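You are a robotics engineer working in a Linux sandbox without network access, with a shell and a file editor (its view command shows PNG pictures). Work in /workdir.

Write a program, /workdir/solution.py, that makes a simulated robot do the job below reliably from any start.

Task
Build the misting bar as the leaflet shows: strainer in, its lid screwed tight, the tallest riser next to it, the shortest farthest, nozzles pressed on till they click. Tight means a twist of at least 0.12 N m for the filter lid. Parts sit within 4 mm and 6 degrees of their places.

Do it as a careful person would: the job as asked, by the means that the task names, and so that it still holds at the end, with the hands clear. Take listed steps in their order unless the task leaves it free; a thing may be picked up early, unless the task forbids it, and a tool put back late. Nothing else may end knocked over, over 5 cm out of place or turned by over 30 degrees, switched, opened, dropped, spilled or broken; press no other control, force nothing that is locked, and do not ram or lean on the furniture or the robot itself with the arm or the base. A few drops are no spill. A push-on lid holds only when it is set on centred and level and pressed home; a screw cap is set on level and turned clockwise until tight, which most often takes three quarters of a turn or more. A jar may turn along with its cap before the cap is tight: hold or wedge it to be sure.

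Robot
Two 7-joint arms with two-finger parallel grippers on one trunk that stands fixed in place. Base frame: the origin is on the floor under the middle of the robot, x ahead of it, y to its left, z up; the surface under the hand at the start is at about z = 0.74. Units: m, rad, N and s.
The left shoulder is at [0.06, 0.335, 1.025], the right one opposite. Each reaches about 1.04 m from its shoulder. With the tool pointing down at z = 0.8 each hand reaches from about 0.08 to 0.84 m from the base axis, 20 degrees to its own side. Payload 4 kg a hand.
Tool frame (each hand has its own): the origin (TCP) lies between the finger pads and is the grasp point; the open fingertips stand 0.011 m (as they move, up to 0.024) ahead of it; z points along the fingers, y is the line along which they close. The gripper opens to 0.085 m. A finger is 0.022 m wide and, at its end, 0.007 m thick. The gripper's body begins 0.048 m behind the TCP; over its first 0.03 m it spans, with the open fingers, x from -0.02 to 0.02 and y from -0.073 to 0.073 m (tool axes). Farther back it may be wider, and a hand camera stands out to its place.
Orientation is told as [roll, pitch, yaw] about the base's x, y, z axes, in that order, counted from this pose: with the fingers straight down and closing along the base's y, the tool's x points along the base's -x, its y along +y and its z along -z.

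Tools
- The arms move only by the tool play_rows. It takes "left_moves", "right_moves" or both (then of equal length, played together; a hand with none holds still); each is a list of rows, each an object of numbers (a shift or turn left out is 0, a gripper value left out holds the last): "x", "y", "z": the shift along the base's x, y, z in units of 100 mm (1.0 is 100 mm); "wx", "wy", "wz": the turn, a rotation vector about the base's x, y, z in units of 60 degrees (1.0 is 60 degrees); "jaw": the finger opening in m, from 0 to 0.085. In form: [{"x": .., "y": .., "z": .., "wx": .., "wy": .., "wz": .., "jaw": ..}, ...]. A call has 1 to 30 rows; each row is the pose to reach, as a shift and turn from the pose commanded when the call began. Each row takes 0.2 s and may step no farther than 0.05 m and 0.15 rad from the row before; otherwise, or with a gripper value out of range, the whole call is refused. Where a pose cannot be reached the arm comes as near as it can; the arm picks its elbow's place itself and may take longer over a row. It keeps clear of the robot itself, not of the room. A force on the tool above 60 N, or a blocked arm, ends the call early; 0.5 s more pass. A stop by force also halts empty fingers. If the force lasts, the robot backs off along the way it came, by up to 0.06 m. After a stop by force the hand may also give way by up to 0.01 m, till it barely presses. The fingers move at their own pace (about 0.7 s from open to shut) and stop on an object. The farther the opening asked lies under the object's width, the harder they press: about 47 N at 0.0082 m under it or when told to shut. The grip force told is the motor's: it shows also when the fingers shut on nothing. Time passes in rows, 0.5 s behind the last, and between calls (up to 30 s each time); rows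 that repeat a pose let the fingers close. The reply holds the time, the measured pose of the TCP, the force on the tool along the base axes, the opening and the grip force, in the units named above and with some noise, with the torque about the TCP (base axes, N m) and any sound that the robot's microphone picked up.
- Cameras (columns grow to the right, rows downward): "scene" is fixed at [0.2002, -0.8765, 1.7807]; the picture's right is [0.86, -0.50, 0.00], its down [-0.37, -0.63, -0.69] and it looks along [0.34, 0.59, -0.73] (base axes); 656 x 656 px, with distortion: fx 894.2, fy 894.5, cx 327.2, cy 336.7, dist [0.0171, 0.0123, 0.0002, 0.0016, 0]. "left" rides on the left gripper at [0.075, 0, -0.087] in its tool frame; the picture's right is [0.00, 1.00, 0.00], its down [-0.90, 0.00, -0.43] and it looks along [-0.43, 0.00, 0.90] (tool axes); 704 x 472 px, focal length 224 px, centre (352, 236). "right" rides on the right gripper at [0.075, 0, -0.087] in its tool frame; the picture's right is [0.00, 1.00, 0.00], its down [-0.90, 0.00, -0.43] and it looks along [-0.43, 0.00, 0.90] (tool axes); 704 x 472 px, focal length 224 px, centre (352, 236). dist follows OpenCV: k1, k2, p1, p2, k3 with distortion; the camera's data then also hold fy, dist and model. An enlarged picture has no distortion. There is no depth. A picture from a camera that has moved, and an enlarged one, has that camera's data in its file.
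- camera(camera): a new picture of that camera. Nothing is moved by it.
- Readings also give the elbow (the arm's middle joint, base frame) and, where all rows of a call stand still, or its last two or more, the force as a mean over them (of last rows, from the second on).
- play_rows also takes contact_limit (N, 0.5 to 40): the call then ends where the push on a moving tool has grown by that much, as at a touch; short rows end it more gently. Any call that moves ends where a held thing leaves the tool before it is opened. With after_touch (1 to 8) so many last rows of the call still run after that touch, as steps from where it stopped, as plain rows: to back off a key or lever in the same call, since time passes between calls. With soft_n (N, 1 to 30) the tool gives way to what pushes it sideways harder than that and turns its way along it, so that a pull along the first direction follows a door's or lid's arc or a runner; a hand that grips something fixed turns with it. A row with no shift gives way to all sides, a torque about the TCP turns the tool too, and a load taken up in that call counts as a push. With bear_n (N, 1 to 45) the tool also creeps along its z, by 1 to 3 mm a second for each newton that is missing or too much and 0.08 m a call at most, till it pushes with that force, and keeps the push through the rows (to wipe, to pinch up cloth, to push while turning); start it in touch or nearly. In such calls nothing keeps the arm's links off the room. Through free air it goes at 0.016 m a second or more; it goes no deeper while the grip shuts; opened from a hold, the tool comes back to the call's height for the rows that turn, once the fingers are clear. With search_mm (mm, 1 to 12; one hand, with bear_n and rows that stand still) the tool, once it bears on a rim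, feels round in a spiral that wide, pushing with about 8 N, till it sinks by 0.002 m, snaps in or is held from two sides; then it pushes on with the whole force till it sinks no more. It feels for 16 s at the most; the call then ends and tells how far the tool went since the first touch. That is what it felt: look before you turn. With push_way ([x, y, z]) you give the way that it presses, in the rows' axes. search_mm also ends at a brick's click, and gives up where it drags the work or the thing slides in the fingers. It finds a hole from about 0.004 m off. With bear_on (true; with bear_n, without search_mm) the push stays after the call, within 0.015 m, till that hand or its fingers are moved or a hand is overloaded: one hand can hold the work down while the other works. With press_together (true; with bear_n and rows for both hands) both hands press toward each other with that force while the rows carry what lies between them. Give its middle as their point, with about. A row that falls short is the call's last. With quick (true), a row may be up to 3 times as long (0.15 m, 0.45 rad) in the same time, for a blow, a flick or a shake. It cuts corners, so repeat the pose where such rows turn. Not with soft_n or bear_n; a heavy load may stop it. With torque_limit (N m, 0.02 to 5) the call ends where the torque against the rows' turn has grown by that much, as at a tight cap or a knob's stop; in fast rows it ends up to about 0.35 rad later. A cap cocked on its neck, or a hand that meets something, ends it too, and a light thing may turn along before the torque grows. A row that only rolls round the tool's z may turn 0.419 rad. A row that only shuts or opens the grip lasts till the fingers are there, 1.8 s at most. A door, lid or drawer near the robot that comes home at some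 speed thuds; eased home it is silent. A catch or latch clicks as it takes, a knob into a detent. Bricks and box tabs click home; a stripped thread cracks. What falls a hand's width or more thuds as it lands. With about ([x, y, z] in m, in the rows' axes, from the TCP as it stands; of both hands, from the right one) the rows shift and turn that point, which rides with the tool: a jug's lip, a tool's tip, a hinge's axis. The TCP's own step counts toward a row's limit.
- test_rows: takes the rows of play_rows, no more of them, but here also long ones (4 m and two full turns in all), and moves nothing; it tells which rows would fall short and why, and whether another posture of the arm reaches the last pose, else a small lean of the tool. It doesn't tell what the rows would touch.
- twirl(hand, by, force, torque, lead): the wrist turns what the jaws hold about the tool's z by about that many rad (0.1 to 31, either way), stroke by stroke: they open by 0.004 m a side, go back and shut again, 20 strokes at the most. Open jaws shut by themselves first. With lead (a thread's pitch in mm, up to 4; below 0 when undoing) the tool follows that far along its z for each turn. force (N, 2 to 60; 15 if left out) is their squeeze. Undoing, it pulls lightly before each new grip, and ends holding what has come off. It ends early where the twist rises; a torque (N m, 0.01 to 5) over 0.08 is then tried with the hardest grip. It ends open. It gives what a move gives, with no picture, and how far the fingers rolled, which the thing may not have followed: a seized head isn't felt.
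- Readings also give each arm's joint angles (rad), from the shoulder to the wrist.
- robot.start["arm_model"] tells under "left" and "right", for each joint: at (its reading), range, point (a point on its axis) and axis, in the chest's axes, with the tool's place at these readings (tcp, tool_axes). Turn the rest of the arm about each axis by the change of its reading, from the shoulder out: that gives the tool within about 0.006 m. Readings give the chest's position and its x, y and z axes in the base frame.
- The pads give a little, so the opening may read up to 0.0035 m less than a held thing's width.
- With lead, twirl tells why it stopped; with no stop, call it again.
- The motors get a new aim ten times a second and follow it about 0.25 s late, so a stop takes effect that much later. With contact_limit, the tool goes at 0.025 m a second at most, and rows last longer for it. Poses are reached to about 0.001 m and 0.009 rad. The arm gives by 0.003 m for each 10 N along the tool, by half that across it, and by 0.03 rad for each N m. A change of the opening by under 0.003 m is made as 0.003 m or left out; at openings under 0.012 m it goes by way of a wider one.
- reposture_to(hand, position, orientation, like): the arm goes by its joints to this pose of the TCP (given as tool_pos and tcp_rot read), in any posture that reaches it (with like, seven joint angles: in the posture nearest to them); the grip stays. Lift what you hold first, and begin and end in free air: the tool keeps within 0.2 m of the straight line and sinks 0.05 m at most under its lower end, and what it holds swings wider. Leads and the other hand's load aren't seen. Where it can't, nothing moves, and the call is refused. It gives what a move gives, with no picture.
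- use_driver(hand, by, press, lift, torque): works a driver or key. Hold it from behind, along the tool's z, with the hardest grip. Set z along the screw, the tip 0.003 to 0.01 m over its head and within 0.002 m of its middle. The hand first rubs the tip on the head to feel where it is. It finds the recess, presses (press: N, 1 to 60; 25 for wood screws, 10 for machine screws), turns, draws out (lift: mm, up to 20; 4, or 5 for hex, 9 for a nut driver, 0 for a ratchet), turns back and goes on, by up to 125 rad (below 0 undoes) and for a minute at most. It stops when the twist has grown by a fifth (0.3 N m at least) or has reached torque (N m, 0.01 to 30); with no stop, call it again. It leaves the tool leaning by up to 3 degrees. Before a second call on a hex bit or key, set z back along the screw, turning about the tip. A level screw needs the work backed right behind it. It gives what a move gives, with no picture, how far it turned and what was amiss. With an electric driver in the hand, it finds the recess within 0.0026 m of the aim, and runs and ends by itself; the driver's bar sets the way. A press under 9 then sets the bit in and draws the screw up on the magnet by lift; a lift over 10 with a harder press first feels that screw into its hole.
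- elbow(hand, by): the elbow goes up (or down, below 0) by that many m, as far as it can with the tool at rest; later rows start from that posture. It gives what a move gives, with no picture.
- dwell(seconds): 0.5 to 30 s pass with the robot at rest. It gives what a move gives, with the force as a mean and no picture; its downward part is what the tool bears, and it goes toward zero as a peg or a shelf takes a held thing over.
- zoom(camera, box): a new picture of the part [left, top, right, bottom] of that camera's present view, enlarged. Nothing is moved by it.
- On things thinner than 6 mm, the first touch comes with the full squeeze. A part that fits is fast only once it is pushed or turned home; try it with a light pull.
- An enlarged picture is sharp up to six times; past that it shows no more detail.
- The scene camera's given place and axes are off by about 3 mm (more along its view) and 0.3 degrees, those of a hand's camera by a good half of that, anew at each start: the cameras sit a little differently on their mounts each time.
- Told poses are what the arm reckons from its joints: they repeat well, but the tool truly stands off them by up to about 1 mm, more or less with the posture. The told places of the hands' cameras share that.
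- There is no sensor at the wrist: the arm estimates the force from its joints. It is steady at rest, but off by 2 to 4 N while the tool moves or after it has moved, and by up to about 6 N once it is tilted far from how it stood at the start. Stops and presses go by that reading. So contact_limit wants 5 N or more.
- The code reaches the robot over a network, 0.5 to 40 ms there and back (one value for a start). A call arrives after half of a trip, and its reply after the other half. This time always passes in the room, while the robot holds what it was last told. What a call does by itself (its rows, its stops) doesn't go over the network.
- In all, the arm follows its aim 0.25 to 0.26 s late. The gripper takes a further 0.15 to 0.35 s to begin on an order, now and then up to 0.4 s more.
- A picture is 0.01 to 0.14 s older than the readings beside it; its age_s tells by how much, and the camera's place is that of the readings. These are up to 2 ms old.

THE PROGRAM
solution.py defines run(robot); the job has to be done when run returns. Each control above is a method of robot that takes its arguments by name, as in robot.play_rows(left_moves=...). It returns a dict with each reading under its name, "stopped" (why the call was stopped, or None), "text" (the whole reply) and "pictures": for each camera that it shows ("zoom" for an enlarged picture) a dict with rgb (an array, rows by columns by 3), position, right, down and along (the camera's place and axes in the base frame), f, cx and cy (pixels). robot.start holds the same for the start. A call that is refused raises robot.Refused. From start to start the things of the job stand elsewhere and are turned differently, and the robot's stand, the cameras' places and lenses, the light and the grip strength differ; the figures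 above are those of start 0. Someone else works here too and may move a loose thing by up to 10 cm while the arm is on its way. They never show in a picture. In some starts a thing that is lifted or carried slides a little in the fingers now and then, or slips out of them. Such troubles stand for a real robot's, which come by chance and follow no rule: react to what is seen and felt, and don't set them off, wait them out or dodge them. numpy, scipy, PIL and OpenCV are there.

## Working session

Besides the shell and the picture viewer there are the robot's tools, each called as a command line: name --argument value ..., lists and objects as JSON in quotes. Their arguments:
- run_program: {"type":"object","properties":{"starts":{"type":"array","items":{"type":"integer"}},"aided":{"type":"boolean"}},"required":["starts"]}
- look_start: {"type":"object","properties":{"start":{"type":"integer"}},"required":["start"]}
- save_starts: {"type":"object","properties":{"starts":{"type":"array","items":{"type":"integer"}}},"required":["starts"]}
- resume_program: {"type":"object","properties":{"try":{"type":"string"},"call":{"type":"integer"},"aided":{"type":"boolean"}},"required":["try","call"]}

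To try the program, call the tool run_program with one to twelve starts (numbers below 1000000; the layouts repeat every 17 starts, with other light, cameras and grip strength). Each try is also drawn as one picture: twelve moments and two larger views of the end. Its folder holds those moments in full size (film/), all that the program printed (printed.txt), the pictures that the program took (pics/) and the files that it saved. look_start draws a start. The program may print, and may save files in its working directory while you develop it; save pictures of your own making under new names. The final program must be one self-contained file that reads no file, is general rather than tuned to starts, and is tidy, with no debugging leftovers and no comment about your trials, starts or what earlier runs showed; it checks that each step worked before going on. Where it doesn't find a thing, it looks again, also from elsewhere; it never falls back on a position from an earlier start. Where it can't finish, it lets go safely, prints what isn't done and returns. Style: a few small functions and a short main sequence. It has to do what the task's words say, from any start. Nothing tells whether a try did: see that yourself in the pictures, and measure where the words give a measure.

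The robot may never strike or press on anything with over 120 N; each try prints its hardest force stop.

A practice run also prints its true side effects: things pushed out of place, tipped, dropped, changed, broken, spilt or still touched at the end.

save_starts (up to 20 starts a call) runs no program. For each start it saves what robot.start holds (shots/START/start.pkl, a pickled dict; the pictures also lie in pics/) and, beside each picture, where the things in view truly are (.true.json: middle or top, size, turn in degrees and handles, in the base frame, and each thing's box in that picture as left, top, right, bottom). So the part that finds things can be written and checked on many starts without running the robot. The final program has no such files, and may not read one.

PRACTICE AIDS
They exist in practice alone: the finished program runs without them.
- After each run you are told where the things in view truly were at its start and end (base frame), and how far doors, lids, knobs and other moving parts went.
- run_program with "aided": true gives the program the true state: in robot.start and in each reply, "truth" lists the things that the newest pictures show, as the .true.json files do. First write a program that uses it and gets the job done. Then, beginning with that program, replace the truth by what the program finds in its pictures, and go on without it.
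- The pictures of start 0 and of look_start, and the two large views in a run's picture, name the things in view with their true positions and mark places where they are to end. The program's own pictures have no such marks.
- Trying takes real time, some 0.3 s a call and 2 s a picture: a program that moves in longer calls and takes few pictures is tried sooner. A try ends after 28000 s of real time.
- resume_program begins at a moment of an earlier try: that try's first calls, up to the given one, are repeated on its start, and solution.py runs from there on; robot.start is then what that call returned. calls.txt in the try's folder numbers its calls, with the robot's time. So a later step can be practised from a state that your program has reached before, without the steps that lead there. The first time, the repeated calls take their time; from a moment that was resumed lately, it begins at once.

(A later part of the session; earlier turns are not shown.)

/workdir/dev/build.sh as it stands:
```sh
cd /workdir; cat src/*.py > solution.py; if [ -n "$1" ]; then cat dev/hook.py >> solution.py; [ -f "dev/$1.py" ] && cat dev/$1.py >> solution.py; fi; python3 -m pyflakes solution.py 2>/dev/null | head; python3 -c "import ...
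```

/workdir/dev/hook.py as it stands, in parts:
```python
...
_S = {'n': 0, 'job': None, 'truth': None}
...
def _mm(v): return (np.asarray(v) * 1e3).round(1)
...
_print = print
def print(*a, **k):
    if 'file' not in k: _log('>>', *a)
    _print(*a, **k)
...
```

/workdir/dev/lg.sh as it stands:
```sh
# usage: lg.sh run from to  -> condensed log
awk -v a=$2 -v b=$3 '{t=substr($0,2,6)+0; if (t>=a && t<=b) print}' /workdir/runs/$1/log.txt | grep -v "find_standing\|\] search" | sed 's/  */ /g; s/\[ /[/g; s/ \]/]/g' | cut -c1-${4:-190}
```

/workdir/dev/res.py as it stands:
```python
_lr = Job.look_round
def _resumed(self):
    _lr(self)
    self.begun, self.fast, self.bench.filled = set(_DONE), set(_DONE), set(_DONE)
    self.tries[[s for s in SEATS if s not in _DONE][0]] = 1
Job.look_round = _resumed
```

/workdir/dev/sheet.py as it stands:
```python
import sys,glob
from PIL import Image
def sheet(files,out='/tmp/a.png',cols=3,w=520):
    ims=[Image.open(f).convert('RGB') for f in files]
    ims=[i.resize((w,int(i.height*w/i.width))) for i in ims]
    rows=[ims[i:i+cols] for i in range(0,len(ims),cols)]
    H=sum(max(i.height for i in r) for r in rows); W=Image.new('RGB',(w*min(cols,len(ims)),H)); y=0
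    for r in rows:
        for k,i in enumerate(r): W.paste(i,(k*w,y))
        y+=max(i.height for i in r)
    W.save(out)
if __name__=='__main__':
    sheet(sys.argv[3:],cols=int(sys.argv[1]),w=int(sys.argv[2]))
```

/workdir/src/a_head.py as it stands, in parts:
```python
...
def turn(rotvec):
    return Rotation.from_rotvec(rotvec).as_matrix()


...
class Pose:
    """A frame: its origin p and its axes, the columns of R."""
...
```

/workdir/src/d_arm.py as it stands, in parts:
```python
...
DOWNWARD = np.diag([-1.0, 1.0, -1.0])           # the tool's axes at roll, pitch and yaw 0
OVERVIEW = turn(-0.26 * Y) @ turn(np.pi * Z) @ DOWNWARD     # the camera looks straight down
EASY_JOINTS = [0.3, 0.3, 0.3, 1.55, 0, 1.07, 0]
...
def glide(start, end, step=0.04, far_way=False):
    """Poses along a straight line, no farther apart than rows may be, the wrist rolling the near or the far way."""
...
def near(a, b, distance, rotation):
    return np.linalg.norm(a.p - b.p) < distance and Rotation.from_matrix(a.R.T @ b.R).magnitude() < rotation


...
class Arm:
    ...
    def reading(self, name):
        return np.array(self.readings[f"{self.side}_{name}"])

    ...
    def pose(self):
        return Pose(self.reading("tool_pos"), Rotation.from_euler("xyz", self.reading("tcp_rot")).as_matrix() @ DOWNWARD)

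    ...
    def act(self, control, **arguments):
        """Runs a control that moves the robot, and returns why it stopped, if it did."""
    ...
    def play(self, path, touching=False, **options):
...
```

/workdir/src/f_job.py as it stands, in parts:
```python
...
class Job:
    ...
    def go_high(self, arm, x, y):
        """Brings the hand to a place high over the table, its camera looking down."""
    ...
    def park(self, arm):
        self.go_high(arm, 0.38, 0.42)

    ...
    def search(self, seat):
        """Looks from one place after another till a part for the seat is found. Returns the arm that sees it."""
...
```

```bash
cd /workdir; sh dev/lg.sh 031_start3 0 600 200 | grep -v "find_fallen\| rod .* 0\.5" | head -50
```

```text
[125.9] look_round
[128.1] act reposture_to None left p [550.5 258.9 1049.8] q 0.34 0.27 0.22 1.56 -0.02 1.06 -0.12 F [1.7 1.9 0.7] gap 85.2 gf 0.0 elb [170. 297. 1430.] 
[128.1] install short riser in its port
[183.7] fit#1 rod short riser 0.64 foot [621.7 -127.8 758.4] tilt 54.7 err [0.6 2.7 4.] tilt 60
[206.6] fit#3 rod short riser 0.64 foot [619.3 -131. 762.3] tilt 61.5 err [-0.6 2.3 3.9] tilt 60
[238.0] fit#5 rod short riser 0.70 foot [621.3 -129.5 763.3] tilt 61.5 err [1.8 3.2 4.8] tilt 60
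[278.7] fit#10 rod short riser 0.78 foot [621.7 -129.6 761.1] tilt 58.8 err [1.4 2.6 4.4] tilt 60
[278.7] fit#11 rod short riser 0.63 foot [671. -95. 798.6] tilt 121.5 err [-6.6 -3.1 -0.8] tilt 60
[286.5] feel short 1.5 lat [0.5 -1.4] F [0.1 0.2 0.6] 
[291.6] >> Trying again: the fingers missed the short riser
[291.6] inspect
[296.5] sits medium riser in its port True 0.79 [682.7 -50.4 793.8] err [-0.4 1.3 4.8] tilt 0
[296.5] sits tall riser in its port True 0.77 [682.2 14.5 793.9] err [-0.2 1. 4.9] tilt 0
[296.5] install short riser in its port
[347.3] fit#15 rod short riser 0.65 foot [624.4 -115.7 757.6] tilt 52.8 err [-1.2 1.2 2.4] tilt 57
[347.3] took False right p [597. -100.2 831.7] q 0.95 0.75 0.52 2.07 -0.22 -0.27 -0.48 F [0. 1.4 -0.1] gap 64.0 gf 0.1 elb [233. -99. 1331.] opening 63.9 tool tilt 43 beta 103
[364.8] fit#17 rod short riser 0.65 foot [624.3 -115.4 757.6] tilt 53.7 err [-1. 1.8 1.9] tilt 57
[372.5] feel short 0.7 lat [0.6 -0.2] F [-0.5 1.8 0.9] 
[377.1] took True right p [637. -99.5 827.6] q 0.97 0.82 0.61 1.90 -0.20 -0.09 -0.38 F [-0.3 1.3 0.6] gap 14.8 gf 45.7 elb [241. -77. 1309.] opening 48.0 tool tilt 43 beta 94
[377.1] set_down right
[387.2] feel short 6.5 lat [-0.2 0.3] F [-0.7 -0.1 0.1] stop
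[396.6] fit#21 rod short riser 0.63 foot [502.2 -149.5 765.2] tilt 101.6 err [-4.4 -1.4 8.9] tilt 90
[396.6] fit#22 rod short riser 0.79 foot [427.8 -128.5 750.1] tilt 87.9 err [0.1 1.4 3.6] tilt 90
[443.1] fit#26 rod short riser 0.77 foot [430.2 -129.9 750.4] tilt 87.8 err [2.7 1.1 3.9] tilt 90
[451.3] feel short 1.0 lat [0.2 -0.8] F [-0.3 0.6 0.5] 
[454.3] took True right p [479.9 -138.6 803.5] q 0.63 0.67 0.31 1.80 -0.30 0.70 -0.30 F [0.8 0.5 -0.8] gap 14.8 gf 45.0 elb [277. -180. 1353.] opening 30.8 tool tilt 0 beta 90
[466.4] lifted elbow right p [601.1 4.6 900.] q 1.73 1.53 1.26 1.83 1.12 0.21 -2.75 F [-0.8 0.5 0.9] gap 14.8 gf 45.8 elb [2. 87. 1035.]
[468.9] lifted elbow right p [600.7 4.5 899.5] q 1.70 1.54 1.14 1.80 1.36 0.44 -3.02 F [0.3 0.6 1.4] gap 14.8 gf 45.7 elb [14. 88. 1034.]
[468.9] fit#28 measure_held short riser 0.59 foot [618.6 2.9 848.] tilt 1.2 err [-2.3 1.9 1.] tilt 0
[468.9] presented heading 350 right p [600.7 4.5 899.5] q 1.70 1.54 1.14 1.80 1.36 0.44 -3.02 F [0.3 0.6 1.4] gap 14.8 gf 45.7 elb [14. 88. 1034.]
[468.9] fit#29 insert port 0.87 foot [680.1 -113.8 790.7] tilt 0.0 
[472.0] elbow right p [625.5 -41. 899.8] q 1.72 1.86 1.50 1.89 1.21 -0.04 -3.08 F [0.8 0.4 0.5] gap 14.8 gf 45.4 elb [11. 69. 898.]
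[474.9] elbow right p [625.7 -41.4 899.6] q 1.72 1.84 1.49 1.89 0.94 -0.02 -2.80 F [1.6 -0.1 1.8] gap 14.8 gf 46.2 elb [12. 71. 904.]
[474.9] lifted elbow right p [625.7 -41.4 899.6] q 1.72 1.84 1.49 1.89 0.94 -0.02 -2.80 F [1.6 -0.1 1.8] gap 14.8 gf 46.2 elb [12. 71. 904.]
[475.8] elbow right p [650.3 -89.5 901.5] q 1.63 1.98 1.61 1.96 0.67 -0.23 -2.62 F [1.1 0.4 0.7] gap 14.8 gf 46.0 elb [49. 54. 852.]
[480.8] lifted elbow right p [650.3 -89.2 901.5] q 1.51 1.51 1.12 1.96 -1.07 -0.51 -0.56 F [1.7 1.3 1.2] gap 14.8 gf 45.9 elb [93. 89. 1045.]
[481.6] fit#30 insert port 0.65 foot [681.5 -115.6 788.9] tilt 0.2 
[481.6] fit#31 measure_held short riser 0.62 foot [679.7 -114. 849.2] tilt 0.3 err [-2.3 2.2 0.2] tilt 1
[489.9] lowered depth 1.6 lat [0.3 -0.7] F [0.7 0.7 7.6] k 1.000
[492.4] fit#32 measure_held short riser 0.63 foot [680.1 -113.1 849.4] tilt 0.1 err [-2.9 2.9 0.4] tilt 1
[499.7] lowered depth 2.2 lat [-0.6 -0.1] F [-1. 1.2 5.5] k 1.000
[502.4] fit#33 measure_held short riser 0.61 foot [680.5 -113.5 849.2] tilt 0.3 err [-2.5 2.7 0.2] tilt 1
[510.3] lowered depth 2.1 lat [0.5 -0.2] F [-0.2 0.4 8.4] k 1.000
[512.9] fit#34 insert port 0.81 foot [681.2 -115. 789.4] tilt 0.1 
[512.9] fit#35 measure_held short riser 0.62 foot [680.6 -113.5 848.7] tilt 0.1 err [-2.5 2.5 0.7] tilt 1
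[521.1] lowered depth 23.9 lat [1.7 -1.] F [3.8 -0.2 6.9] k 1.000
[522.6] pushed [664.7 -113.4 841.] F [-0.7 -0.8 13.5] from 1.3 click False 0.1/9 0.1/12
[527.4] sits short riser in its port True 0.79 [681.2 -114.7 789.] err [-3.1 2.4 0.] tilt 0
[527.4] inspect
[538.6] sits short riser in its port True 0.75 [683.5 -115.1 792.6] err [-0.5 1.8 3.6] tilt 0
```

```bash
cd /workdir; sh dev/build.sh dbg; cat > dev/sum.py <<'E'
import sys,glob,re
for d in sorted(glob.glob(f'/workdir/runs/{sys.argv[1]}_start*')):
    L=open(d+'/log.txt').read().split('\n')
    el=[float(re.search(r'elb \[(.*?)\]',l).group(1).split()[2]) for l in L if 'elb [' in l]
    low=[l for l in L if 'lowered' in l]
    per=[];cur=None
    for l in L:
        if '] install' in l: per.append([l.split('install ')[1].split()[0][:3],0])
        elif 'lowered' in l: per[-1][1]+=1
    print(d.split('/')[-1],'elbow min',min(el),'lifts',sum('lifted elbow' in l for l in L),'lowerings',' '.join(f'{a}{b}' for a,b in per),'setdown',sum('] set_down' in l for l in L),'press',sum('] press' in l for l in L),'took-no',sum('took False' in l for l in L), L[-2][-22:])
E
```

```text
1491 solution.py
```

run_program --starts '[13,8,12,17,21,23]' --aided true

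```text
start 13: the program ran to its end; ended at 606 s after 448 calls; force stops 0; side effects: none; picture: runs/032_start13/film.png
truly, at the start (base frame, m): strainer middle [0.664, 0.252, 0.778], turned -169.0 degrees; tall riser middle [0.68, -0.217, 0.827], turned -90.0 degrees; medium riser middle [0.74, -0.217, 0.812], turned -90.0 degrees; short riser middle [0.62, -0.217, 0.797], turned -90.0 degrees; filter lid middle [0.783, 0.287, 0.769], turned -124.0 degrees; mist nozzle middle [0.663, -0.314, 0.762], turned -73.0 degrees; mist nozzle middle [0.714, -0.277, 0.762], turned -105.0 degrees; mist nozzle middle [0.788, -0.368, 0.75], turned -70.0 degrees; mist manifold middle [0.68, 0.0, 0.789], turned -90.0 degrees
truly, at the end (base frame, m): strainer middle [0.682, 0.094, 0.815], turned 175.0 degrees; tall riser middle [0.682, 0.014, 0.86], turned -71.0 degrees; medium riser middle [0.682, -0.051, 0.845], turned -78.0 degrees; short riser middle [0.682, -0.116, 0.83], turned -83.0 degrees; filter lid middle [0.681, 0.094, 0.829], turned -138.0 degrees; mist nozzle middle [0.682, 0.014, 0.933], turned 179.0 degrees; mist nozzle middle [0.682, -0.051, 0.903], turned 167.0 degrees; mist nozzle middle [0.682, -0.116, 0.873], turned -7.0 degrees
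The misting bar is built.

start 8: the program ran to its end; ended at 636 s after 482 calls; force stops 0; side effects: none; picture: runs/032_start8/film.png
truly, at the start (base frame, m): strainer middle [0.578, 0.222, 0.778], turned 63.0 degrees; tall riser middle [0.68, -0.217, 0.827], turned -90.0 degrees; medium riser middle [0.74, -0.217, 0.812], turned -90.0 degrees; short riser middle [0.62, -0.217, 0.797], turned -90.0 degrees; filter lid middle [0.772, 0.283, 0.769], turned -99.0 degrees; mist nozzle middle [0.657, -0.312, 0.762], turned 12.0 degrees; mist nozzle middle [0.68, -0.25, 0.762], turned 4.0 degrees; mist nozzle middle [0.753, -0.323, 0.762], turned -34.0 degrees; mist manifold middle [0.68, 0.0, 0.789], turned -90.0 degrees; green potting board middle [0.67, -0.002, 0.76], turned -90.0 degrees
truly, at the end (base frame, m): strainer middle [0.681, 0.095, 0.815], turned 57.0 degrees; tall riser middle [0.681, 0.014, 0.86], turned -72.0 degrees; medium riser middle [0.681, -0.051, 0.845], turned -80.0 degrees; short riser middle [0.681, -0.116, 0.83], turned -82.0 degrees; filter lid middle [0.681, 0.094, 0.829], turned -112.0 degrees; mist nozzle middle [0.681, 0.014, 0.933], turned -162.0 degrees; mist nozzle middle [0.681, -0.116, 0.873], turned -142.0 degrees; mist nozzle middle [0.681, -0.051, 0.903], turned 158.0 degrees
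The misting bar is built.

start 12: the program ran to its end; ended at 627 s after 460 calls; force stops 0; side effects: none; picture: runs/032_start12/film.png
truly, at the start (base frame, m): strainer middle [0.563, 0.203, 0.778], turned -28.0 degrees; tall riser middle [0.68, -0.217, 0.827], turned -90.0 degrees; medium riser middle [0.74, -0.217, 0.812], turned -90.0 degrees; short riser middle [0.62, -0.217, 0.797], turned -90.0 degrees; filter lid middle [0.702, 0.237, 0.769], turned -172.0 degrees; mist nozzle middle [0.583, -0.291, 0.762], turned 47.0 degrees; mist nozzle middle [0.662, -0.253, 0.762], turned 161.0 degrees; mist nozzle middle [0.773, -0.326, 0.762], turned 123.0 degrees; mist manifold middle [0.68, 0.0, 0.789], turned -90.0 degrees
truly, at the end (base frame, m): strainer middle [0.681, 0.095, 0.815], turned -32.0 degrees; tall riser middle [0.681, 0.015, 0.86], turned -69.0 degrees; medium riser middle [0.682, -0.05, 0.845], turned -79.0 degrees; short riser middle [0.682, -0.116, 0.83], turned -84.0 degrees; filter lid middle [0.681, 0.095, 0.829], turned 176.0 degrees; mist nozzle middle [0.681, 0.015, 0.933], turned -159.0 degrees; mist nozzle middle [0.682, -0.116, 0.873], turned -118.0 degrees; mist nozzle middle [0.682, -0.05, 0.903], turned -163.0 degrees
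The misting bar is built.

start 17: the program ran to its end; ended at 654 s after 483 calls; force stops 0; side effects: none; picture: runs/032_start17/film.png
truly, at the start (base frame, m): strainer middle [0.568, 0.234, 0.778], turned -96.0 degrees; tall riser middle [0.63, -0.267, 0.827], turned -90.0 degrees; medium riser middle [0.69, -0.267, 0.812], turned -90.0 degrees; short riser middle [0.57, -0.267, 0.797], turned -90.0 degrees; filter lid middle [0.748, 0.211, 0.769], turned -97.0 degrees; mist nozzle middle [0.559, -0.342, 0.762], turned 115.0 degrees; mist nozzle middle [0.645, -0.32, 0.762], turned -79.0 degrees; mist nozzle middle [0.684, -0.408, 0.75], turned -82.0 degrees; mist manifold middle [0.63, -0.05, 0.789], turned -90.0 degrees; green potting board middle [0.62, -0.052, 0.76], turned -90.0 degrees
truly, at the end (base frame, m): tall riser middle [0.631, -0.036, 0.86], turned -67.0 degrees; medium riser middle [0.631, -0.102, 0.845], turned -56.0 degrees; short riser middle [0.631, -0.167, 0.83], turned -64.0 degrees; filter lid middle [0.63, 0.044, 0.829], turned -117.0 degrees; mist nozzle middle [0.631, -0.101, 0.903], turned -68.0 degrees; mist nozzle middle [0.631, -0.036, 0.933], turned 159.0 degrees; mist nozzle middle [0.631, -0.167, 0.873], turned -123.0 degrees
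The misting bar is built.

start 21: the program ran to its end; ended at 604 s after 452 calls; force stops 0; side effects: none; picture: runs/032_start21/film.png
truly, at the start (base frame, m): strainer middle [0.588, 0.21, 0.778], turned -116.0 degrees; tall riser middle [0.68, -0.217, 0.827], turned -90.0 degrees; medium riser middle [0.74, -0.217, 0.812], turned -90.0 degrees; short riser middle [0.62, -0.217, 0.797], turned -90.0 degrees; filter lid middle [0.759, 0.294, 0.769], turned -165.0 degrees; mist nozzle middle [0.586, -0.258, 0.762], turned -110.0 degrees; mist nozzle middle [0.699, -0.262, 0.762], turned -70.0 degrees; mist nozzle middle [0.775, -0.252, 0.762], turned 130.0 degrees; mist manifold middle [0.68, -0.001, 0.789], turned -90.0 degrees; green potting board middle [0.67, -0.002, 0.76], turned -90.0 degrees
truly, at the end (base frame, m): tall riser middle [0.68, 0.013, 0.86], turned -73.0 degrees; medium riser middle [0.681, -0.052, 0.845], turned -81.0 degrees; short riser middle [0.681, -0.117, 0.83], turned -82.0 degrees; filter lid middle [0.68, 0.093, 0.829], turned -178.0 degrees; mist nozzle middle [0.681, -0.052, 0.903], turned -150.0 degrees; mist nozzle middle [0.68, 0.013, 0.933], turned 179.0 degrees; mist nozzle middle [0.681, -0.117, 0.873], turned -102.0 degrees
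The misting bar is built.

start 23: the program ran to its end; ended at 591 s after 440 calls; force stops 0; side effects: none; picture: runs/032_start23/film.png
truly, at the start (base frame, m): strainer middle [0.581, 0.232, 0.778], turned -122.0 degrees; tall riser middle [0.68, -0.217, 0.827], turned -90.0 degrees; medium riser middle [0.74, -0.217, 0.812], turned -90.0 degrees; short riser middle [0.62, -0.217, 0.797], turned -90.0 degrees; filter lid middle [0.755, 0.289, 0.769], turned 32.0 degrees; mist nozzle middle [0.6, -0.279, 0.762], turned -75.0 degrees; mist nozzle middle [0.673, -0.305, 0.762], turned 127.0 degrees; mist nozzle middle [0.782, -0.373, 0.75], turned -122.0 degrees; mist manifold middle [0.68, 0.0, 0.789], turned -90.0 degrees; green potting board middle [0.67, -0.002, 0.76], turned -90.0 degrees
truly, at the end (base frame, m): strainer middle [0.682, 0.094, 0.815], turned -132.0 degrees; tall riser middle [0.682, 0.014, 0.86], turned -71.0 degrees; medium riser middle [0.682, -0.051, 0.845], turned -78.0 degrees; short riser middle [0.682, -0.116, 0.83], turned -80.0 degrees; filter lid middle [0.681, 0.094, 0.829], turned 19.0 degrees; mist nozzle middle [0.682, 0.014, 0.933], turned 178.0 degrees; mist nozzle middle [0.682, -0.051, 0.903], turned -118.0 degrees; mist nozzle middle [0.682, -0.116, 0.873], turned 64.0 degrees
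The misting bar is built.
```

```bash
cd /workdir; python3 dev/sum.py 032; grep -h "elbow" runs/032_start13/log.txt runs/032_start8/log.txt runs/032_start12/log.txt | sed 's/  */ /g; s/F \[.*elb/elb/' | head -30; grep -h "act twirl" runs/032_start*/log.txt | sed 's/  */ /g; s/left p.*elb//' | cut -c1-150; sh dev/build.sh dropA
```

```text
032_start12 elbow min 844.0 lifts 5 lowerings str1 lid1 tal1 med1 sho1 noz2 noz2 noz2 setdown 1 press 1 took-no 0 26.7] cpu 59.628978641
032_start13 elbow min 809.0 lifts 5 lowerings str1 lid2 tal1 med1 sho1 noz2 noz2 noz2 setdown 0 press 1 took-no 0 06.3] cpu 49.804803887
032_start17 elbow min 978.0 lifts 1 lowerings str1 lid1 tal1 med1 sho1 noz2 noz2 noz2 setdown 1 press 2 took-no 0 54.0] cpu 58.357223065
032_start21 elbow min 916.0 lifts 4 lowerings str1 lid1 tal1 med1 sho1 noz2 noz2 noz2 setdown 0 press 1 took-no 0 03.9] cpu 50.326203235
032_start23 elbow min 888.0 lifts 4 lowerings str1 lid1 tal1 med1 sho1 noz2 noz2 noz2 setdown 0 press 1 took-no 0 91.4] cpu 51.237760658
032_start8 elbow min 850.0 lifts 5 lowerings str1 lid1 tal1 med1 sho1 noz2 noz2 noz2 setdown 1 press 2 took-no 0 36.4] cpu 55.711828744
[ 549.6] lifted elbow right p [ 694.9 -256.4 913.6] q -0.95 1.56 -1.02 1.69 -1.32 0.68 2.98 elb [ 299. -676. 1035.]
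[ 551.8] elbow right p [ 685.2 -206.2 913.3] q -0.98 1.84 -1.35 1.77 -1.17 0.27 3.05 elb [ 279. -673. 917.]
[ 552.6] elbow right p [ 685.2 -205.9 913.3] q -0.98 1.84 -1.35 1.77 -1.17 0.27 3.05 elb [ 279. -673. 918.]
[ 552.6] lifted elbow right p [ 685.2 -205.9 913.3] q -0.98 1.84 -1.35 1.77 -1.17 0.27 3.05 elb [ 279. -673. 918.]
[ 553.6] elbow right p [ 675.1 -156.4 914. ] q -0.91 2.10 -1.61 1.84 -1.00 -0.05 3.08 elb [ 276. -626. 818.]
[ 558.8] elbow right p [ 675. -156.2 913.2] q -0.91 2.08 -1.59 1.83 -0.53 -0.03 2.60 elb [ 279. -630. 826.]
[ 558.8] lifted elbow right p [ 675. -156.2 913.2] q -0.91 2.08 -1.59 1.83 -0.53 -0.03 2.60 elb [ 279. -630. 826.]
[ 559.6] elbow right p [ 671. -129.9 913.1] q -0.85 2.13 -1.64 1.86 -0.49 -0.12 2.60 elb [ 288. -610. 809.]
[ 564.8] lifted elbow right p [ 670.5 -130. 914. ] q -0.77 1.62 -1.09 1.87 1.25 -0.62 0.48 elb [ 357. -628. 1008.]
[ 568.2] lifted elbow right p [ 674.7 -125.1 888.7] q -0.68 1.57 -0.93 1.82 1.29 -0.79 0.37 elb [ 381. -602. 1032.]
[ 576.0] elbow right p [ 693.3 -253.6 915.5] q -1.04 1.84 -1.60 1.75 1.05 0.26 0.79 elb [ 254. -688. 917.]
[ 580.9] lifted elbow right p [ 693.6 -253.8 915.4] q -1.02 1.56 -1.26 1.75 -0.92 0.24 2.57 elb [ 273. -693. 1036.]
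[ 583.3] lifted elbow right p [ 692.9 -253.7 915.5] q -1.00 1.56 -1.15 1.73 -1.21 0.44 2.87 elb [ 281. -688. 1033.]
[ 585.3] lifted elbow right p [ 684.1 -204.4 914.8] q -0.98 1.82 -1.44 1.82 -1.06 0.06 2.91 elb [ 277. -677. 928.]
[ 586.2] elbow right p [ 675. -153.7 914. ] q -0.90 2.02 -1.63 1.88 -0.82 -0.20 2.81 elb [ 290. -636. 850.]
[ 591.6] lifted elbow right p [ 674.8 -153.2 914.1] q -0.87 1.67 -1.26 1.88 1.14 -0.32 0.60 elb [ 324. -655. 989.]
[ 595.6] lifted elbow right p [ 673.4 -124.6 889.1] q -0.73 1.54 -1.03 1.87 1.16 -0.60 0.48 elb [ 369. -615. 1041.]
[ 569.4] lifted elbow right p [ 693.2 -253.5 915. ] q -1.02 1.57 -1.29 1.76 -0.83 0.20 2.48 elb [ 271. -694. 1031.]
[ 572.0] lifted elbow right p [ 693.4 -254.1 915.7] q -0.99 1.54 -1.13 1.73 -1.23 0.45 2.87 elb [ 283. -686. 1042.]
[ 574.8] lifted elbow right p [ 684.1 -205.4 914.6] q -0.98 1.77 -1.40 1.81 -1.21 0.12 3.03 elb [ 281. -679. 945.]
[ 575.8] elbow right p [ 676.2 -153.4 915. ] q -0.89 2.03 -1.66 1.87 -0.94 -0.21 2.94 elb [ 290. -633. 844.]
[ 581.1] lifted elbow right p [ 676.4 -153.7 914.4] q -0.88 1.71 -1.31 1.87 1.10 -0.26 0.68 elb [ 319. -657. 971.]
[ 584.9] lifted elbow right p [ 675. -123.1 897. ] q -0.75 1.58 -1.10 1.87 1.14 -0.53 0.53 elb [ 362. -623. 1027.]
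[ 194.4] act twirl None  [ 426. 265. 1222.] 15.708 
[ 222.6] act twirl the twist at the wrist rose to the torque asked for  [ 414. 247. 1236.] 2.496 
[ 203.8] act twirl None  [ 429. 269. 1218.] 15.708 
[ 232.0] act twirl the twist at the wrist rose to the torque asked for  [ 421. 248. 1225.] 2.496 
[ 202.6] act twirl None  [ 416. 255. 1236.] 15.533 
[ 241.3] act twirl the twist at the wrist rose to the torque asked for  [ 373. 187. 1267.] 3.351 
[ 200.9] act twirl None  [ 423. 265. 1228.] 15.533 
[ 230.0] act twirl the twist at the wrist rose to the torque asked for  [ 416. 248. 1233.] 2.635 
[ 196.5] act twirl None  [ 426. 269. 1222.] 15.708 
[ 235.4] act twirl the twist at the wrist rose to the torque asked for  [ 398. 208. 1243.] 3.159 
[ 191.3] act twirl None  [ 426. 262. 1221.] 15.533 
[ 220.2] act twirl the twist at the wrist rose to the torque asked for  [ 418. 246. 1230.] 2.635 
1482 solution.py
```

run_program --starts '[0,1,5,9,12,16]' --aided true

```text
start 0: the program ran to its end; ended at 221 s after 164 calls; force stops 0; side effects: none; picture: runs/033_start0/film.png
truly, at the start (base frame, m): strainer middle [0.568, 0.234, 0.778], turned -95.0 degrees; tall riser middle [0.63, -0.267, 0.827], turned -90.0 degrees; medium riser middle [0.69, -0.267, 0.812], turned -90.0 degrees; short riser middle [0.57, -0.267, 0.797], turned -90.0 degrees; filter lid middle [0.748, 0.211, 0.769], turned -97.0 degrees; mist nozzle middle [0.559, -0.342, 0.762], turned 116.0 degrees; mist nozzle middle [0.645, -0.319, 0.762], turned -79.0 degrees; mist nozzle middle [0.685, -0.408, 0.75], turned -82.0 degrees; mist manifold middle [0.63, -0.05, 0.789], turned -90.0 degrees; green potting board middle [0.62, -0.052, 0.76], turned -90.0 degrees
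truly, at the end (base frame, m): strainer middle [0.63, 0.045, 0.815], turned -117.0 degrees; tall riser middle [0.63, -0.267, 0.827], turned -90.0 degrees; medium riser middle [0.69, -0.267, 0.812], turned -90.0 degrees; short riser middle [0.57, -0.267, 0.797], turned -90.0 degrees; filter lid middle [0.63, 0.044, 0.838], turned -2.0 degrees; mist nozzle middle [0.561, -0.341, 0.762], turned 26.0 degrees; mist nozzle middle [0.647, -0.319, 0.762], turned 10.0 degrees; mist nozzle middle [0.685, -0.408, 0.75], turned -82.0 degrees
Trying again: DROPPED strainer at [575.  85. 880.]
Trying again: DROPPED filter lid at [576.  68. 879.]
The misting bar is built.

start 1: the program ran to its end; ended at 450 s after 348 calls; force stops 0; side effects: none; picture: runs/033_start1/film.png
truly, at the start (base frame, m): strainer middle [0.503, 0.223, 0.755], turned -95.0 degrees; tall riser middle [0.68, -0.217, 0.827], turned -90.0 degrees; medium riser middle [0.74, -0.217, 0.812], turned -90.0 degrees; short riser middle [0.62, -0.217, 0.797], turned -90.0 degrees; filter lid middle [0.728, 0.301, 0.769], turned 52.0 degrees; mist nozzle middle [0.584, -0.264, 0.762], turned 47.0 degrees; mist nozzle middle [0.686, -0.312, 0.762], turned 17.0 degrees; mist nozzle middle [0.728, -0.279, 0.762], turned 50.0 degrees; mist manifold middle [0.68, 0.0, 0.789], turned -90.0 degrees; green potting board middle [0.67, -0.002, 0.76], turned -90.0 degrees
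truly, at the end (base frame, m): tall riser middle [0.68, -0.217, 0.827], turned -90.0 degrees; medium riser middle [0.74, -0.217, 0.812], turned -90.0 degrees; short riser middle [0.62, -0.217, 0.797], turned -90.0 degrees; filter lid middle [0.728, 0.301, 0.769], turned 52.0 degrees; mist nozzle middle [0.584, -0.264, 0.762], turned 44.0 degrees; mist nozzle middle [0.686, -0.312, 0.762], turned 16.0 degrees; mist nozzle middle [0.728, -0.279, 0.762], turned 48.0 degrees
Trying again: DROPPED strainer at [538. 100. 834.]
Trying again: no strainer is in sight
Trying again: no strainer is in sight
Trying again: no strainer is in sight
Trying again: no strainer is in sight
Trying again: no strainer is in sight
Trying again: no strainer is in sight
Trying again: no strainer is in sight
Giving up: 8 tries have failed
Not done: strainer in the bowl, lid on the bowl

start 5: the program ran to its end; ended at 230 s after 194 calls; force stops 0; side effects: none; picture: runs/033_start5/film.png
truly, at the start (base frame, m): strainer middle [0.564, 0.309, 0.778], turned -112.0 degrees; tall riser middle [0.63, -0.117, 0.827], turned -90.0 degrees; medium riser middle [0.69, -0.117, 0.812], turned -90.0 degrees; short riser middle [0.57, -0.117, 0.797], turned -90.0 degrees; filter lid middle [0.706, 0.332, 0.769], turned 46.0 degrees; mist nozzle middle [0.558, -0.216, 0.762], turned 141.0 degrees; mist nozzle middle [0.651, -0.171, 0.762], turned 29.0 degrees; mist nozzle middle [0.7, -0.192, 0.766], turned -90.0 degrees; mist manifold middle [0.63, 0.099, 0.789], turned -90.0 degrees; green potting board middle [0.62, 0.098, 0.76], turned -90.0 degrees
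truly, at the end (base frame, m): strainer middle [0.631, 0.193, 0.815], turned -110.0 degrees; tall riser middle [0.63, -0.117, 0.827], turned -90.0 degrees; medium riser middle [0.69, -0.117, 0.812], turned -90.0 degrees; short riser middle [0.57, -0.117, 0.797], turned -90.0 degrees; filter lid middle [0.63, 0.193, 0.838], turned 36.0 degrees; mist nozzle middle [0.559, -0.215, 0.762], turned 52.0 degrees; mist nozzle middle [0.652, -0.172, 0.762], turned -61.0 degrees; mist nozzle middle [0.7, -0.192, 0.766], turned -90.0 degrees
Trying again: DROPPED strainer at [566. 216. 877.]
Trying again: DROPPED filter lid at [580. 213. 876.]
The misting bar is built.

start 9: the program ran to its end; ended at 231 s after 173 calls; force stops 0; side effects: none; picture: runs/033_start9/film.png
truly, at the start (base frame, m): strainer middle [0.585, 0.156, 0.778], turned -29.0 degrees; tall riser middle [0.68, -0.217, 0.827], turned -90.0 degrees; medium riser middle [0.74, -0.217, 0.812], turned -90.0 degrees; short riser middle [0.62, -0.217, 0.797], turned -90.0 degrees; filter lid middle [0.705, 0.337, 0.767], turned 166.0 degrees; mist nozzle middle [0.56, -0.229, 0.763], turned 105.0 degrees; mist nozzle middle [0.69, -0.292, 0.766], turned -90.0 degrees; mist nozzle middle [0.771, -0.309, 0.763], turned -11.0 degrees; mist manifold middle [0.68, 0.0, 0.789], turned -90.0 degrees; green potting board middle [0.67, -0.002, 0.76], turned -90.0 degrees
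truly, at the end (base frame, m): strainer middle [0.681, 0.094, 0.815], turned 156.0 degrees; tall riser middle [0.68, -0.217, 0.827], turned -90.0 degrees; medium riser middle [0.74, -0.217, 0.812], turned -90.0 degrees; short riser middle [0.62, -0.217, 0.797], turned -90.0 degrees; filter lid middle [0.68, 0.094, 0.838], turned 142.0 degrees; mist nozzle middle [0.56, -0.229, 0.763], turned 105.0 degrees; mist nozzle middle [0.69, -0.292, 0.766], turned -90.0 degrees; mist nozzle middle [0.773, -0.309, 0.763], turned -14.0 degrees
Trying again: the strainer is no longer where it was
Trying again: DROPPED strainer at [622. 125. 876.]
Trying again: DROPPED filter lid at [684. 285. 819.]
The misting bar is built.

start 12: the program ran to its end; ended at 217 s after 166 calls; force stops 0; side effects: none; picture: runs/033_start12/film.png
truly, at the start (base frame, m): strainer middle [0.563, 0.203, 0.778], turned -28.0 degrees; tall riser middle [0.68, -0.217, 0.827], turned -90.0 degrees; medium riser middle [0.74, -0.217, 0.812], turned -90.0 degrees; short riser middle [0.62, -0.217, 0.797], turned -90.0 degrees; filter lid middle [0.702, 0.237, 0.769], turned -172.0 degrees; mist nozzle middle [0.583, -0.291, 0.762], turned 47.0 degrees; mist nozzle middle [0.662, -0.253, 0.762], turned 161.0 degrees; mist nozzle middle [0.773, -0.326, 0.762], turned 123.0 degrees; mist manifold middle [0.68, 0.0, 0.789], turned -90.0 degrees
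truly, at the end (base frame, m): strainer middle [0.679, 0.093, 0.815], turned 79.0 degrees; tall riser middle [0.68, -0.217, 0.827], turned -90.0 degrees; medium riser middle [0.74, -0.217, 0.812], turned -90.0 degrees; short riser middle [0.62, -0.217, 0.797], turned -90.0 degrees; filter lid middle [0.679, 0.092, 0.838], turned -180.0 degrees; mist nozzle middle [0.584, -0.293, 0.762], turned -42.0 degrees; mist nozzle middle [0.663, -0.251, 0.762], turned 72.0 degrees; mist nozzle middle [0.775, -0.325, 0.762], turned 36.0 degrees
Trying again: DROPPED strainer at [619. 111. 888.]
Trying again: DROPPED filter lid at [628. 126. 871.]
The misting bar is built.

start 16: the program ran to its end; ended at 239 s after 184 calls; force stops 0; side effects: none; picture: runs/033_start16/film.png
truly, at the start (base frame, m): strainer middle [0.552, 0.201, 0.778], turned -139.0 degrees; tall riser middle [0.68, -0.217, 0.827], turned -90.0 degrees; medium riser middle [0.74, -0.217, 0.812], turned -90.0 degrees; short riser middle [0.62, -0.217, 0.797], turned -90.0 degrees; filter lid middle [0.71, 0.273, 0.769], turned -62.0 degrees; mist nozzle middle [0.638, -0.261, 0.762], turned -53.0 degrees; mist nozzle middle [0.682, -0.272, 0.762], turned 146.0 degrees; mist nozzle middle [0.798, -0.275, 0.762], turned 3.0 degrees; mist manifold middle [0.68, -0.001, 0.789], turned -90.0 degrees; green potting board middle [0.67, -0.002, 0.76], turned -90.0 degrees
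truly, at the end (base frame, m): strainer middle [0.68, 0.093, 0.815], turned -23.0 degrees; tall riser middle [0.68, -0.217, 0.827], turned -90.0 degrees; medium riser middle [0.74, -0.217, 0.812], turned -90.0 degrees; short riser middle [0.62, -0.217, 0.797], turned -90.0 degrees; filter lid middle [0.68, 0.093, 0.838], turned 13.0 degrees; mist nozzle middle [0.64, -0.26, 0.762], turned 36.0 degrees; mist nozzle middle [0.683, -0.271, 0.762], turned 58.0 degrees; mist nozzle middle [0.798, -0.28, 0.763], turned -94.0 degrees
Trying again: DROPPED strainer at [622. 109. 888.]
Trying again: DROPPED filter lid at [623. 110. 878.]
The misting bar is built.
```

```bash
cd /workdir; grep -h "presented" runs/032_start*/log.txt | grep right | awk '$0 !~ /gap 1[45]/' | sed 's/  */ /g; s/F \[.*elb/elb/; s/presented //' | sort -k4 -n | cut -c1-130; ls runs/033_start1/film | head -3; sh dev/lg.sh 033_start1 30 70 150 | head
```

```text
[ 456.0] heading 0 right p [582.2 50.7 944.5] q 1.03 1.01 -0.03 1.88 2.09 1.47 -2.92 elb [ 246. -26. 1249.]
[ 462.2] heading 0 right p [583.2 51.1 949.5] q 0.99 0.82 -0.07 1.87 1.95 1.16 -2.68 elb [ 234. -75. 1311.]
[ 477.6] heading 0 right p [584.6 49. 945.9] q 1.77 1.47 1.22 1.90 -1.30 -0.39 -0.26 elb [ -15. 83. 1062.]
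[ 382.1] heading 10 right p [566. 97.8 975.4] q 1.05 0.94 -0.04 1.93 2.23 1.43 -2.89 elb [ 233. -39. 1275.]
[ 388.3] heading 10 right p [566.3 97.4 974.7] q 1.01 0.93 -0.10 1.93 2.24 1.45 -2.87 elb [ 245. -47. 1275.]
[ 397.1] heading 10 right p [566.8 93. 978.2] q 1.03 0.93 -0.06 1.94 2.24 1.44 -2.90 elb [ 239. -46. 1278.]
[ 397.9] heading 10 right p [569.1 96.1 974.5] q 1.67 1.18 0.95 1.96 -0.98 -0.73 -0.29 elb [ 28. 59. 1182.]
[ 401.8] heading 10 right p [568.7 94.8 975.8] q 1.66 1.16 0.93 1.96 -0.98 -0.76 -0.28 elb [ 32. 58. 1187.]
[ 467.7] heading 50 right p [ 699. -190.5 945. ] q -0.93 1.79 -1.51 1.79 -0.63 0.01 2.42 elb [ 297. -667. 939.]
[ 471.0] heading 50 right p [ 694.4 -193.4 945.3] q -0.94 1.80 -1.53 1.81 1.16 0.02 0.64 elb [ 292. -670. 935.]
[ 544.1] heading 50 right p [ 693.6 -260.6 916.9] q -1.03 1.57 -1.29 1.74 -0.73 0.22 2.38 elb [ 267. -696. 1032.]
[ 545.2] heading 50 right p [ 700.7 -256.1 917.6] q -1.01 1.56 -1.29 1.74 -0.80 0.21 2.43 elb [ 274. -692. 1036.]
[ 550.3] heading 50 right p [ 694.8 -256.5 913.5] q -0.95 1.56 -1.02 1.69 -1.32 0.68 2.98 elb [ 299. -677. 1035.]
[ 572.0] heading 50 right p [ 693.4 -254.1 915.7] q -0.99 1.54 -1.13 1.73 -1.23 0.45 2.87 elb [ 283. -686. 1042.]
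[ 583.3] heading 50 right p [ 692.9 -253.7 915.5] q -1.00 1.56 -1.15 1.73 -1.21 0.44 2.87 elb [ 281. -688. 1033.]
[ 600.0] heading 90 right p [ 529.2 -267. 914.6] q -1.04 1.57 -1.16 1.48 -0.22 1.18 2.02 elb [ 264. -698. 1033.]
[ 492.8] heading 100 right p [ 548.1 -218.8 944. ] q -0.86 1.61 -1.32 1.31 -0.10 1.31 1.83 elb [ 326. -656. 1016.]
[ 405.4] heading 350 right p [550.9 78.3 973.2] q 1.70 1.19 0.88 1.69 1.30 0.80 -2.64 elb [ 17. 60. 1177.]
00_0s.png
01_27s.png
02_49s.png
[38.5] fit#8 look_at strainer 0.83 foot [530.2 219.5 754.3] tilt 90.0 err [1.3 -1.1 -0.7] tilt 90
[42.8] feel short 1.0 lat [-0.7 0.7] F [0.6 -1. 0.9] 
[45.6] took True left p [483.3 225.4 807.8] q 0.64 0.71 0.71 1.90 -0.78 0.84 -2.52 F [0.1 -0.4 -2.3] gap 29.2 gf 17.4 elb [286. 171. 1342.] opening 44
[49.1] >> Trying again: DROPPED strainer at [538. 100. 834.]
[54.4] inspect
[63.1] sits strainer in the bowl False 0.30 [670.5 80.8 790.8] err [495.3 -72.2 756.8] tilt 90
```

```bash
cd /workdir; F=$(ls runs/033_start1/film/* | sed -n '1p;2p;3p'); python3 dev/sheet.py 3 400 $F
```

```text
(no output)
```

View /tmp/a.png

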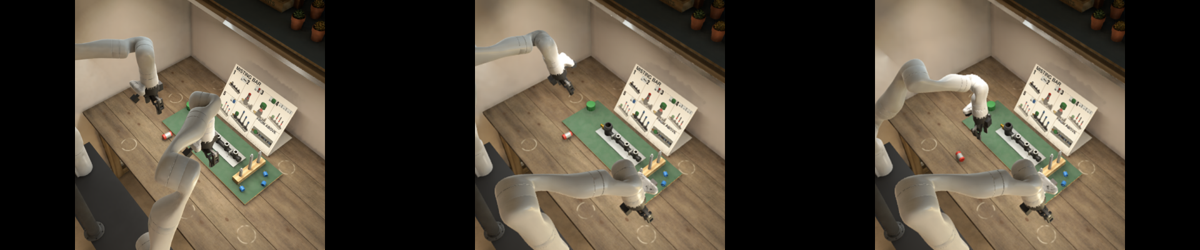

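```bash
cd /workdir; cat > dev/x1.py <<'E'
def _rp(arm, goal, like):
    t = arm.readings['clock']
    try:
        arm.act("reposture_to", hand=arm.side, position=goal.p.tolist(), like=like, orientation=Rotation.from_matrix(goal.R @ DOWNWARD).as_euler("xyz").tolist()); arm.aim = None
        _print('  ok %.1fs' % (arm.readings['clock'] - t), _q(arm)); return True
    except Trouble as e: _print('  refused', str(e)[:160]); return False
def _q(arm): return f"p {_mm(arm.pose.p).round()} q {' '.join('%.2f' % v for v in arm.reading('joint angles'))} elb {_mm(arm.reading('elbow')).round()}"
def _P(p, heading, pitch): return Pose(np.array(p), turn(np.radians(heading) * Z) @ turn(-np.radians(pitch) * Y) @ turn(np.pi * Z) @ DOWNWARD)
def run(robot):
    job = Job(robot); _S['job'] = job
    for arm in job.arms: job.park(arm)
    arm = job.right; LIKE = [0.3, 1.0, 0, 1.9, 0, -1.4, 0]
    for name, steps in (('direct', [((.6, -.26, 1.05), 10, 90)]), ('two', [((.58, -.26, 1.05), 10, 55), ((.62, -.26, 1.0), 10, 90)])):
        job.go_high(arm, .55, .26); _print(name, _q(arm))
        ok = all(_rp(arm, _P(*s), LIKE) for s in steps)
        if ok:
            for p, h in (((.62, -.2, .98), 10), ((.6, -.22, .91), 0), ((.67, -.12, .91), 0), ((.69, -.26, .91), 50), ((.67, -.13, .87), 50), ((.58, .1, .97), 10), ((.66, .01, .93), 10), ((.58, -.02, .91), -10), ((.62, -.26, 1.0), 10)):
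                path = glide(arm.pose, _P(p, h, 90), 0.03); low = 9
                for k in range(0, len(path), 4): arm.play(path[k:k + 4]); low = min(low, arm.reading('elbow')[2])
                _print('   row', h, _q(arm), 'low %.2f' % low, near(arm.pose, path[-1], .003, .03))
            _print(' back'); _rp(arm, Pose(np.array([.55, -.26, 1.05]), OVERVIEW), EASY_JOINTS) or _rp(arm, _P((.58, -.26, 1.05), 10, 45), EASY_JOINTS)
E
sh dev/build.sh x1
```

```text
1487 solution.py
```

run_program --starts '[0]' --aided true

```text
start 0: the program ran to its end; ended at 98 s after 48 calls; force stops 0; side effects: none; picture: runs/034_start0/film.png
truly, at the start (base frame, m): strainer middle [0.568, 0.234, 0.778], turned -95.0 degrees; tall riser middle [0.63, -0.267, 0.827], turned -90.0 degrees; medium riser middle [0.69, -0.267, 0.812], turned -90.0 degrees; short riser middle [0.57, -0.267, 0.797], turned -90.0 degrees; filter lid middle [0.748, 0.211, 0.769], turned -97.0 degrees; mist nozzle middle [0.559, -0.342, 0.762], turned 116.0 degrees; mist nozzle middle [0.645, -0.319, 0.762], turned -79.0 degrees; mist nozzle middle [0.685, -0.408, 0.75], turned -82.0 degrees; mist manifold middle [0.63, -0.05, 0.789], turned -90.0 degrees; green potting board middle [0.62, -0.052, 0.76], turned -90.0 degrees
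truly, at the end (base frame, m): strainer middle [0.573, 0.188, 0.778], turned -94.0 degrees; tall riser middle [0.645, -0.311, 0.827], turned -100.0 degrees; medium riser middle [0.705, -0.31, 0.812], turned -90.0 degrees; short riser middle [0.585, -0.312, 0.797], turned -89.0 degrees; filter lid middle [0.753, 0.17, 0.769], turned -96.0 degrees; mist nozzle middle [0.579, -0.387, 0.763], turned 18.0 degrees; mist nozzle middle [0.665, -0.361, 0.763], turned 20.0 degrees; mist nozzle middle [0.676, -0.478, 0.751], turned 139.0 degrees; mist manifold middle [0.641, -0.094, 0.789], turned -89.0 degrees; green potting board middle [0.631, -0.097, 0.76], turned -89.0 degrees; misting bar leaflet middle [0.874, -0.048, 0.873], turned -92.0 degrees
.50 0.84 -0.81 2.53 0.06 -1.58 0.57 elb [ 327. -486. 1310.]
   row 10 p [ 620. -199.  980.] q -0.25 1.10 -0.74 2.42 0.03 -1.81 0.66 elb [ 421. -429. 1218.] low 1.22 True
   row 0 p [ 600. -220.  911.] q 0.25 1.18 -0.22 2.41 -0.38 -2.05 0.04 elb [ 437. -238. 1188.] low 1.19 True
   row 0 p [ 670. -120.  909.] q 0.42 1.11 -0.25 2.07 -0.53 -1.70 0.18 elb [ 405. -182. 1215.] low 1.21 True
   row 50 p [ 687. -250.  910.] q -0.11 1.14 0.37 1.79 1.06 -1.76 -0.39 elb [ 440. -376. 1199.] low 1.20 False
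   row 50 p [ 671. -130.  871.] q 0.09 1.20 0.25 1.89 0.86 -1.71 -0.20 elb [ 451. -301. 1177.] low 1.18 True
   row 10 p [580. 100. 970.] q 0.75 1.02 -0.45 1.89 -0.75 -1.64 0.46 elb [ 326.  -92. 1248.] low 1.23 True
   row 10 p [660.  10. 930.] q 0.54 1.07 -0.33 1.94 -0.51 -1.58 0.32 elb [ 379. -145. 1227.] low 1.23 True
   row -10 p [579. -20. 910.] q 0.71 1.17 -0.47 1.89 -0.99 -1.88 0.33 elb [ 357.  -83. 1190.] low 1.19 True
   row 10 p [ 619. -259. 1000.] q 0.15 0.83 0.11 2.49 0.10 -1.76 -0.07 elb [ 368. -289. 1309.] low 1.26 True
 back
  ok 8.8s p [ 550. -260. 1050.] q 0.37 0.27 0.27 1.57 -0.05 1.06 -0.10 elb [ 169. -294. 1430.]
two p [ 550. -260. 1050.] q 0.37 0.27 0.27 1.57 -0.05 1.06 -0.10 elb [ 169. -294. 1430.]
  ok 4.6s p [ 580. -260. 1050.] q 0.84 0.12 0.83 2.25 0.87 -0.24 -0.84 elb [ 101. -295. 1442.]
  ok 4.9s p [ 620. -260. 1000.] q -0.15 0.86 -0.27 2.48 0.14 -1.71 0.23 elb [ 372. -382. 1302.]
   row 10 p [ 620. -200.  980.] q 0.02 0.95 -0.35 2.44 -0.06 -1.80 0.27 elb [ 400. -329. 1273.] low 1.27 True
   row 0 p [ 600. -220.  910.] q 0.26 1.18 -0.23 2.41 -0.38 -2.05 0.04 elb [ 437. -237. 1187.] low 1.19 True
   row 0 p [ 670. -120.  910.] q 0.42 1.11 -0.25 2.07 -0.53 -1.71 0.18 elb [ 405. -181. 1214.] low 1.21 True
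   row 50 p [ 686. -244.  912.] q -0.10 1.13 0.36 1.81 1.05 -1.75 -0.36 elb [ 439. -374. 1202.] low 1.20 False
   row 50 p [ 670. -130.  870.] q 0.08 1.20 0.25 1.89 0.86 -1.71 -0.20 elb [ 452. -303. 1175.] low 1.18 True
   row 10 p [579. 100. 970.] q 0.75 1.02 -0.44 1.89 -0.75 -1.64 0.46 elb [ 325.  -91. 1248.] low 1.23 True
   row 10 p [660.  10. 931.] q 0.54 1.07 -0.32 1.94 -0.50 -1.58 0.31 elb [ 379. -144. 1227.] low 1.23 True
   row -10 p [580. -20. 910.] q 0.71 1.17 -0.46 1.89 -1.00 -1.88 0.32 elb [ 356.  -81. 1191.] low 1.19 True
   row 10 p [ 619. -260. 1000.] q 0.17 0.82 0.15 2.49 0.12 -1.75 -0.09 elb [ 366. -284. 1310.] low 1.26 True
 back
  ok 8.7s p [ 550. -260. 1050.] q 0.43 0.27 0.35 1.57 -0.08 1.05 -0.07 elb [ 167. -287. 1429.]
```

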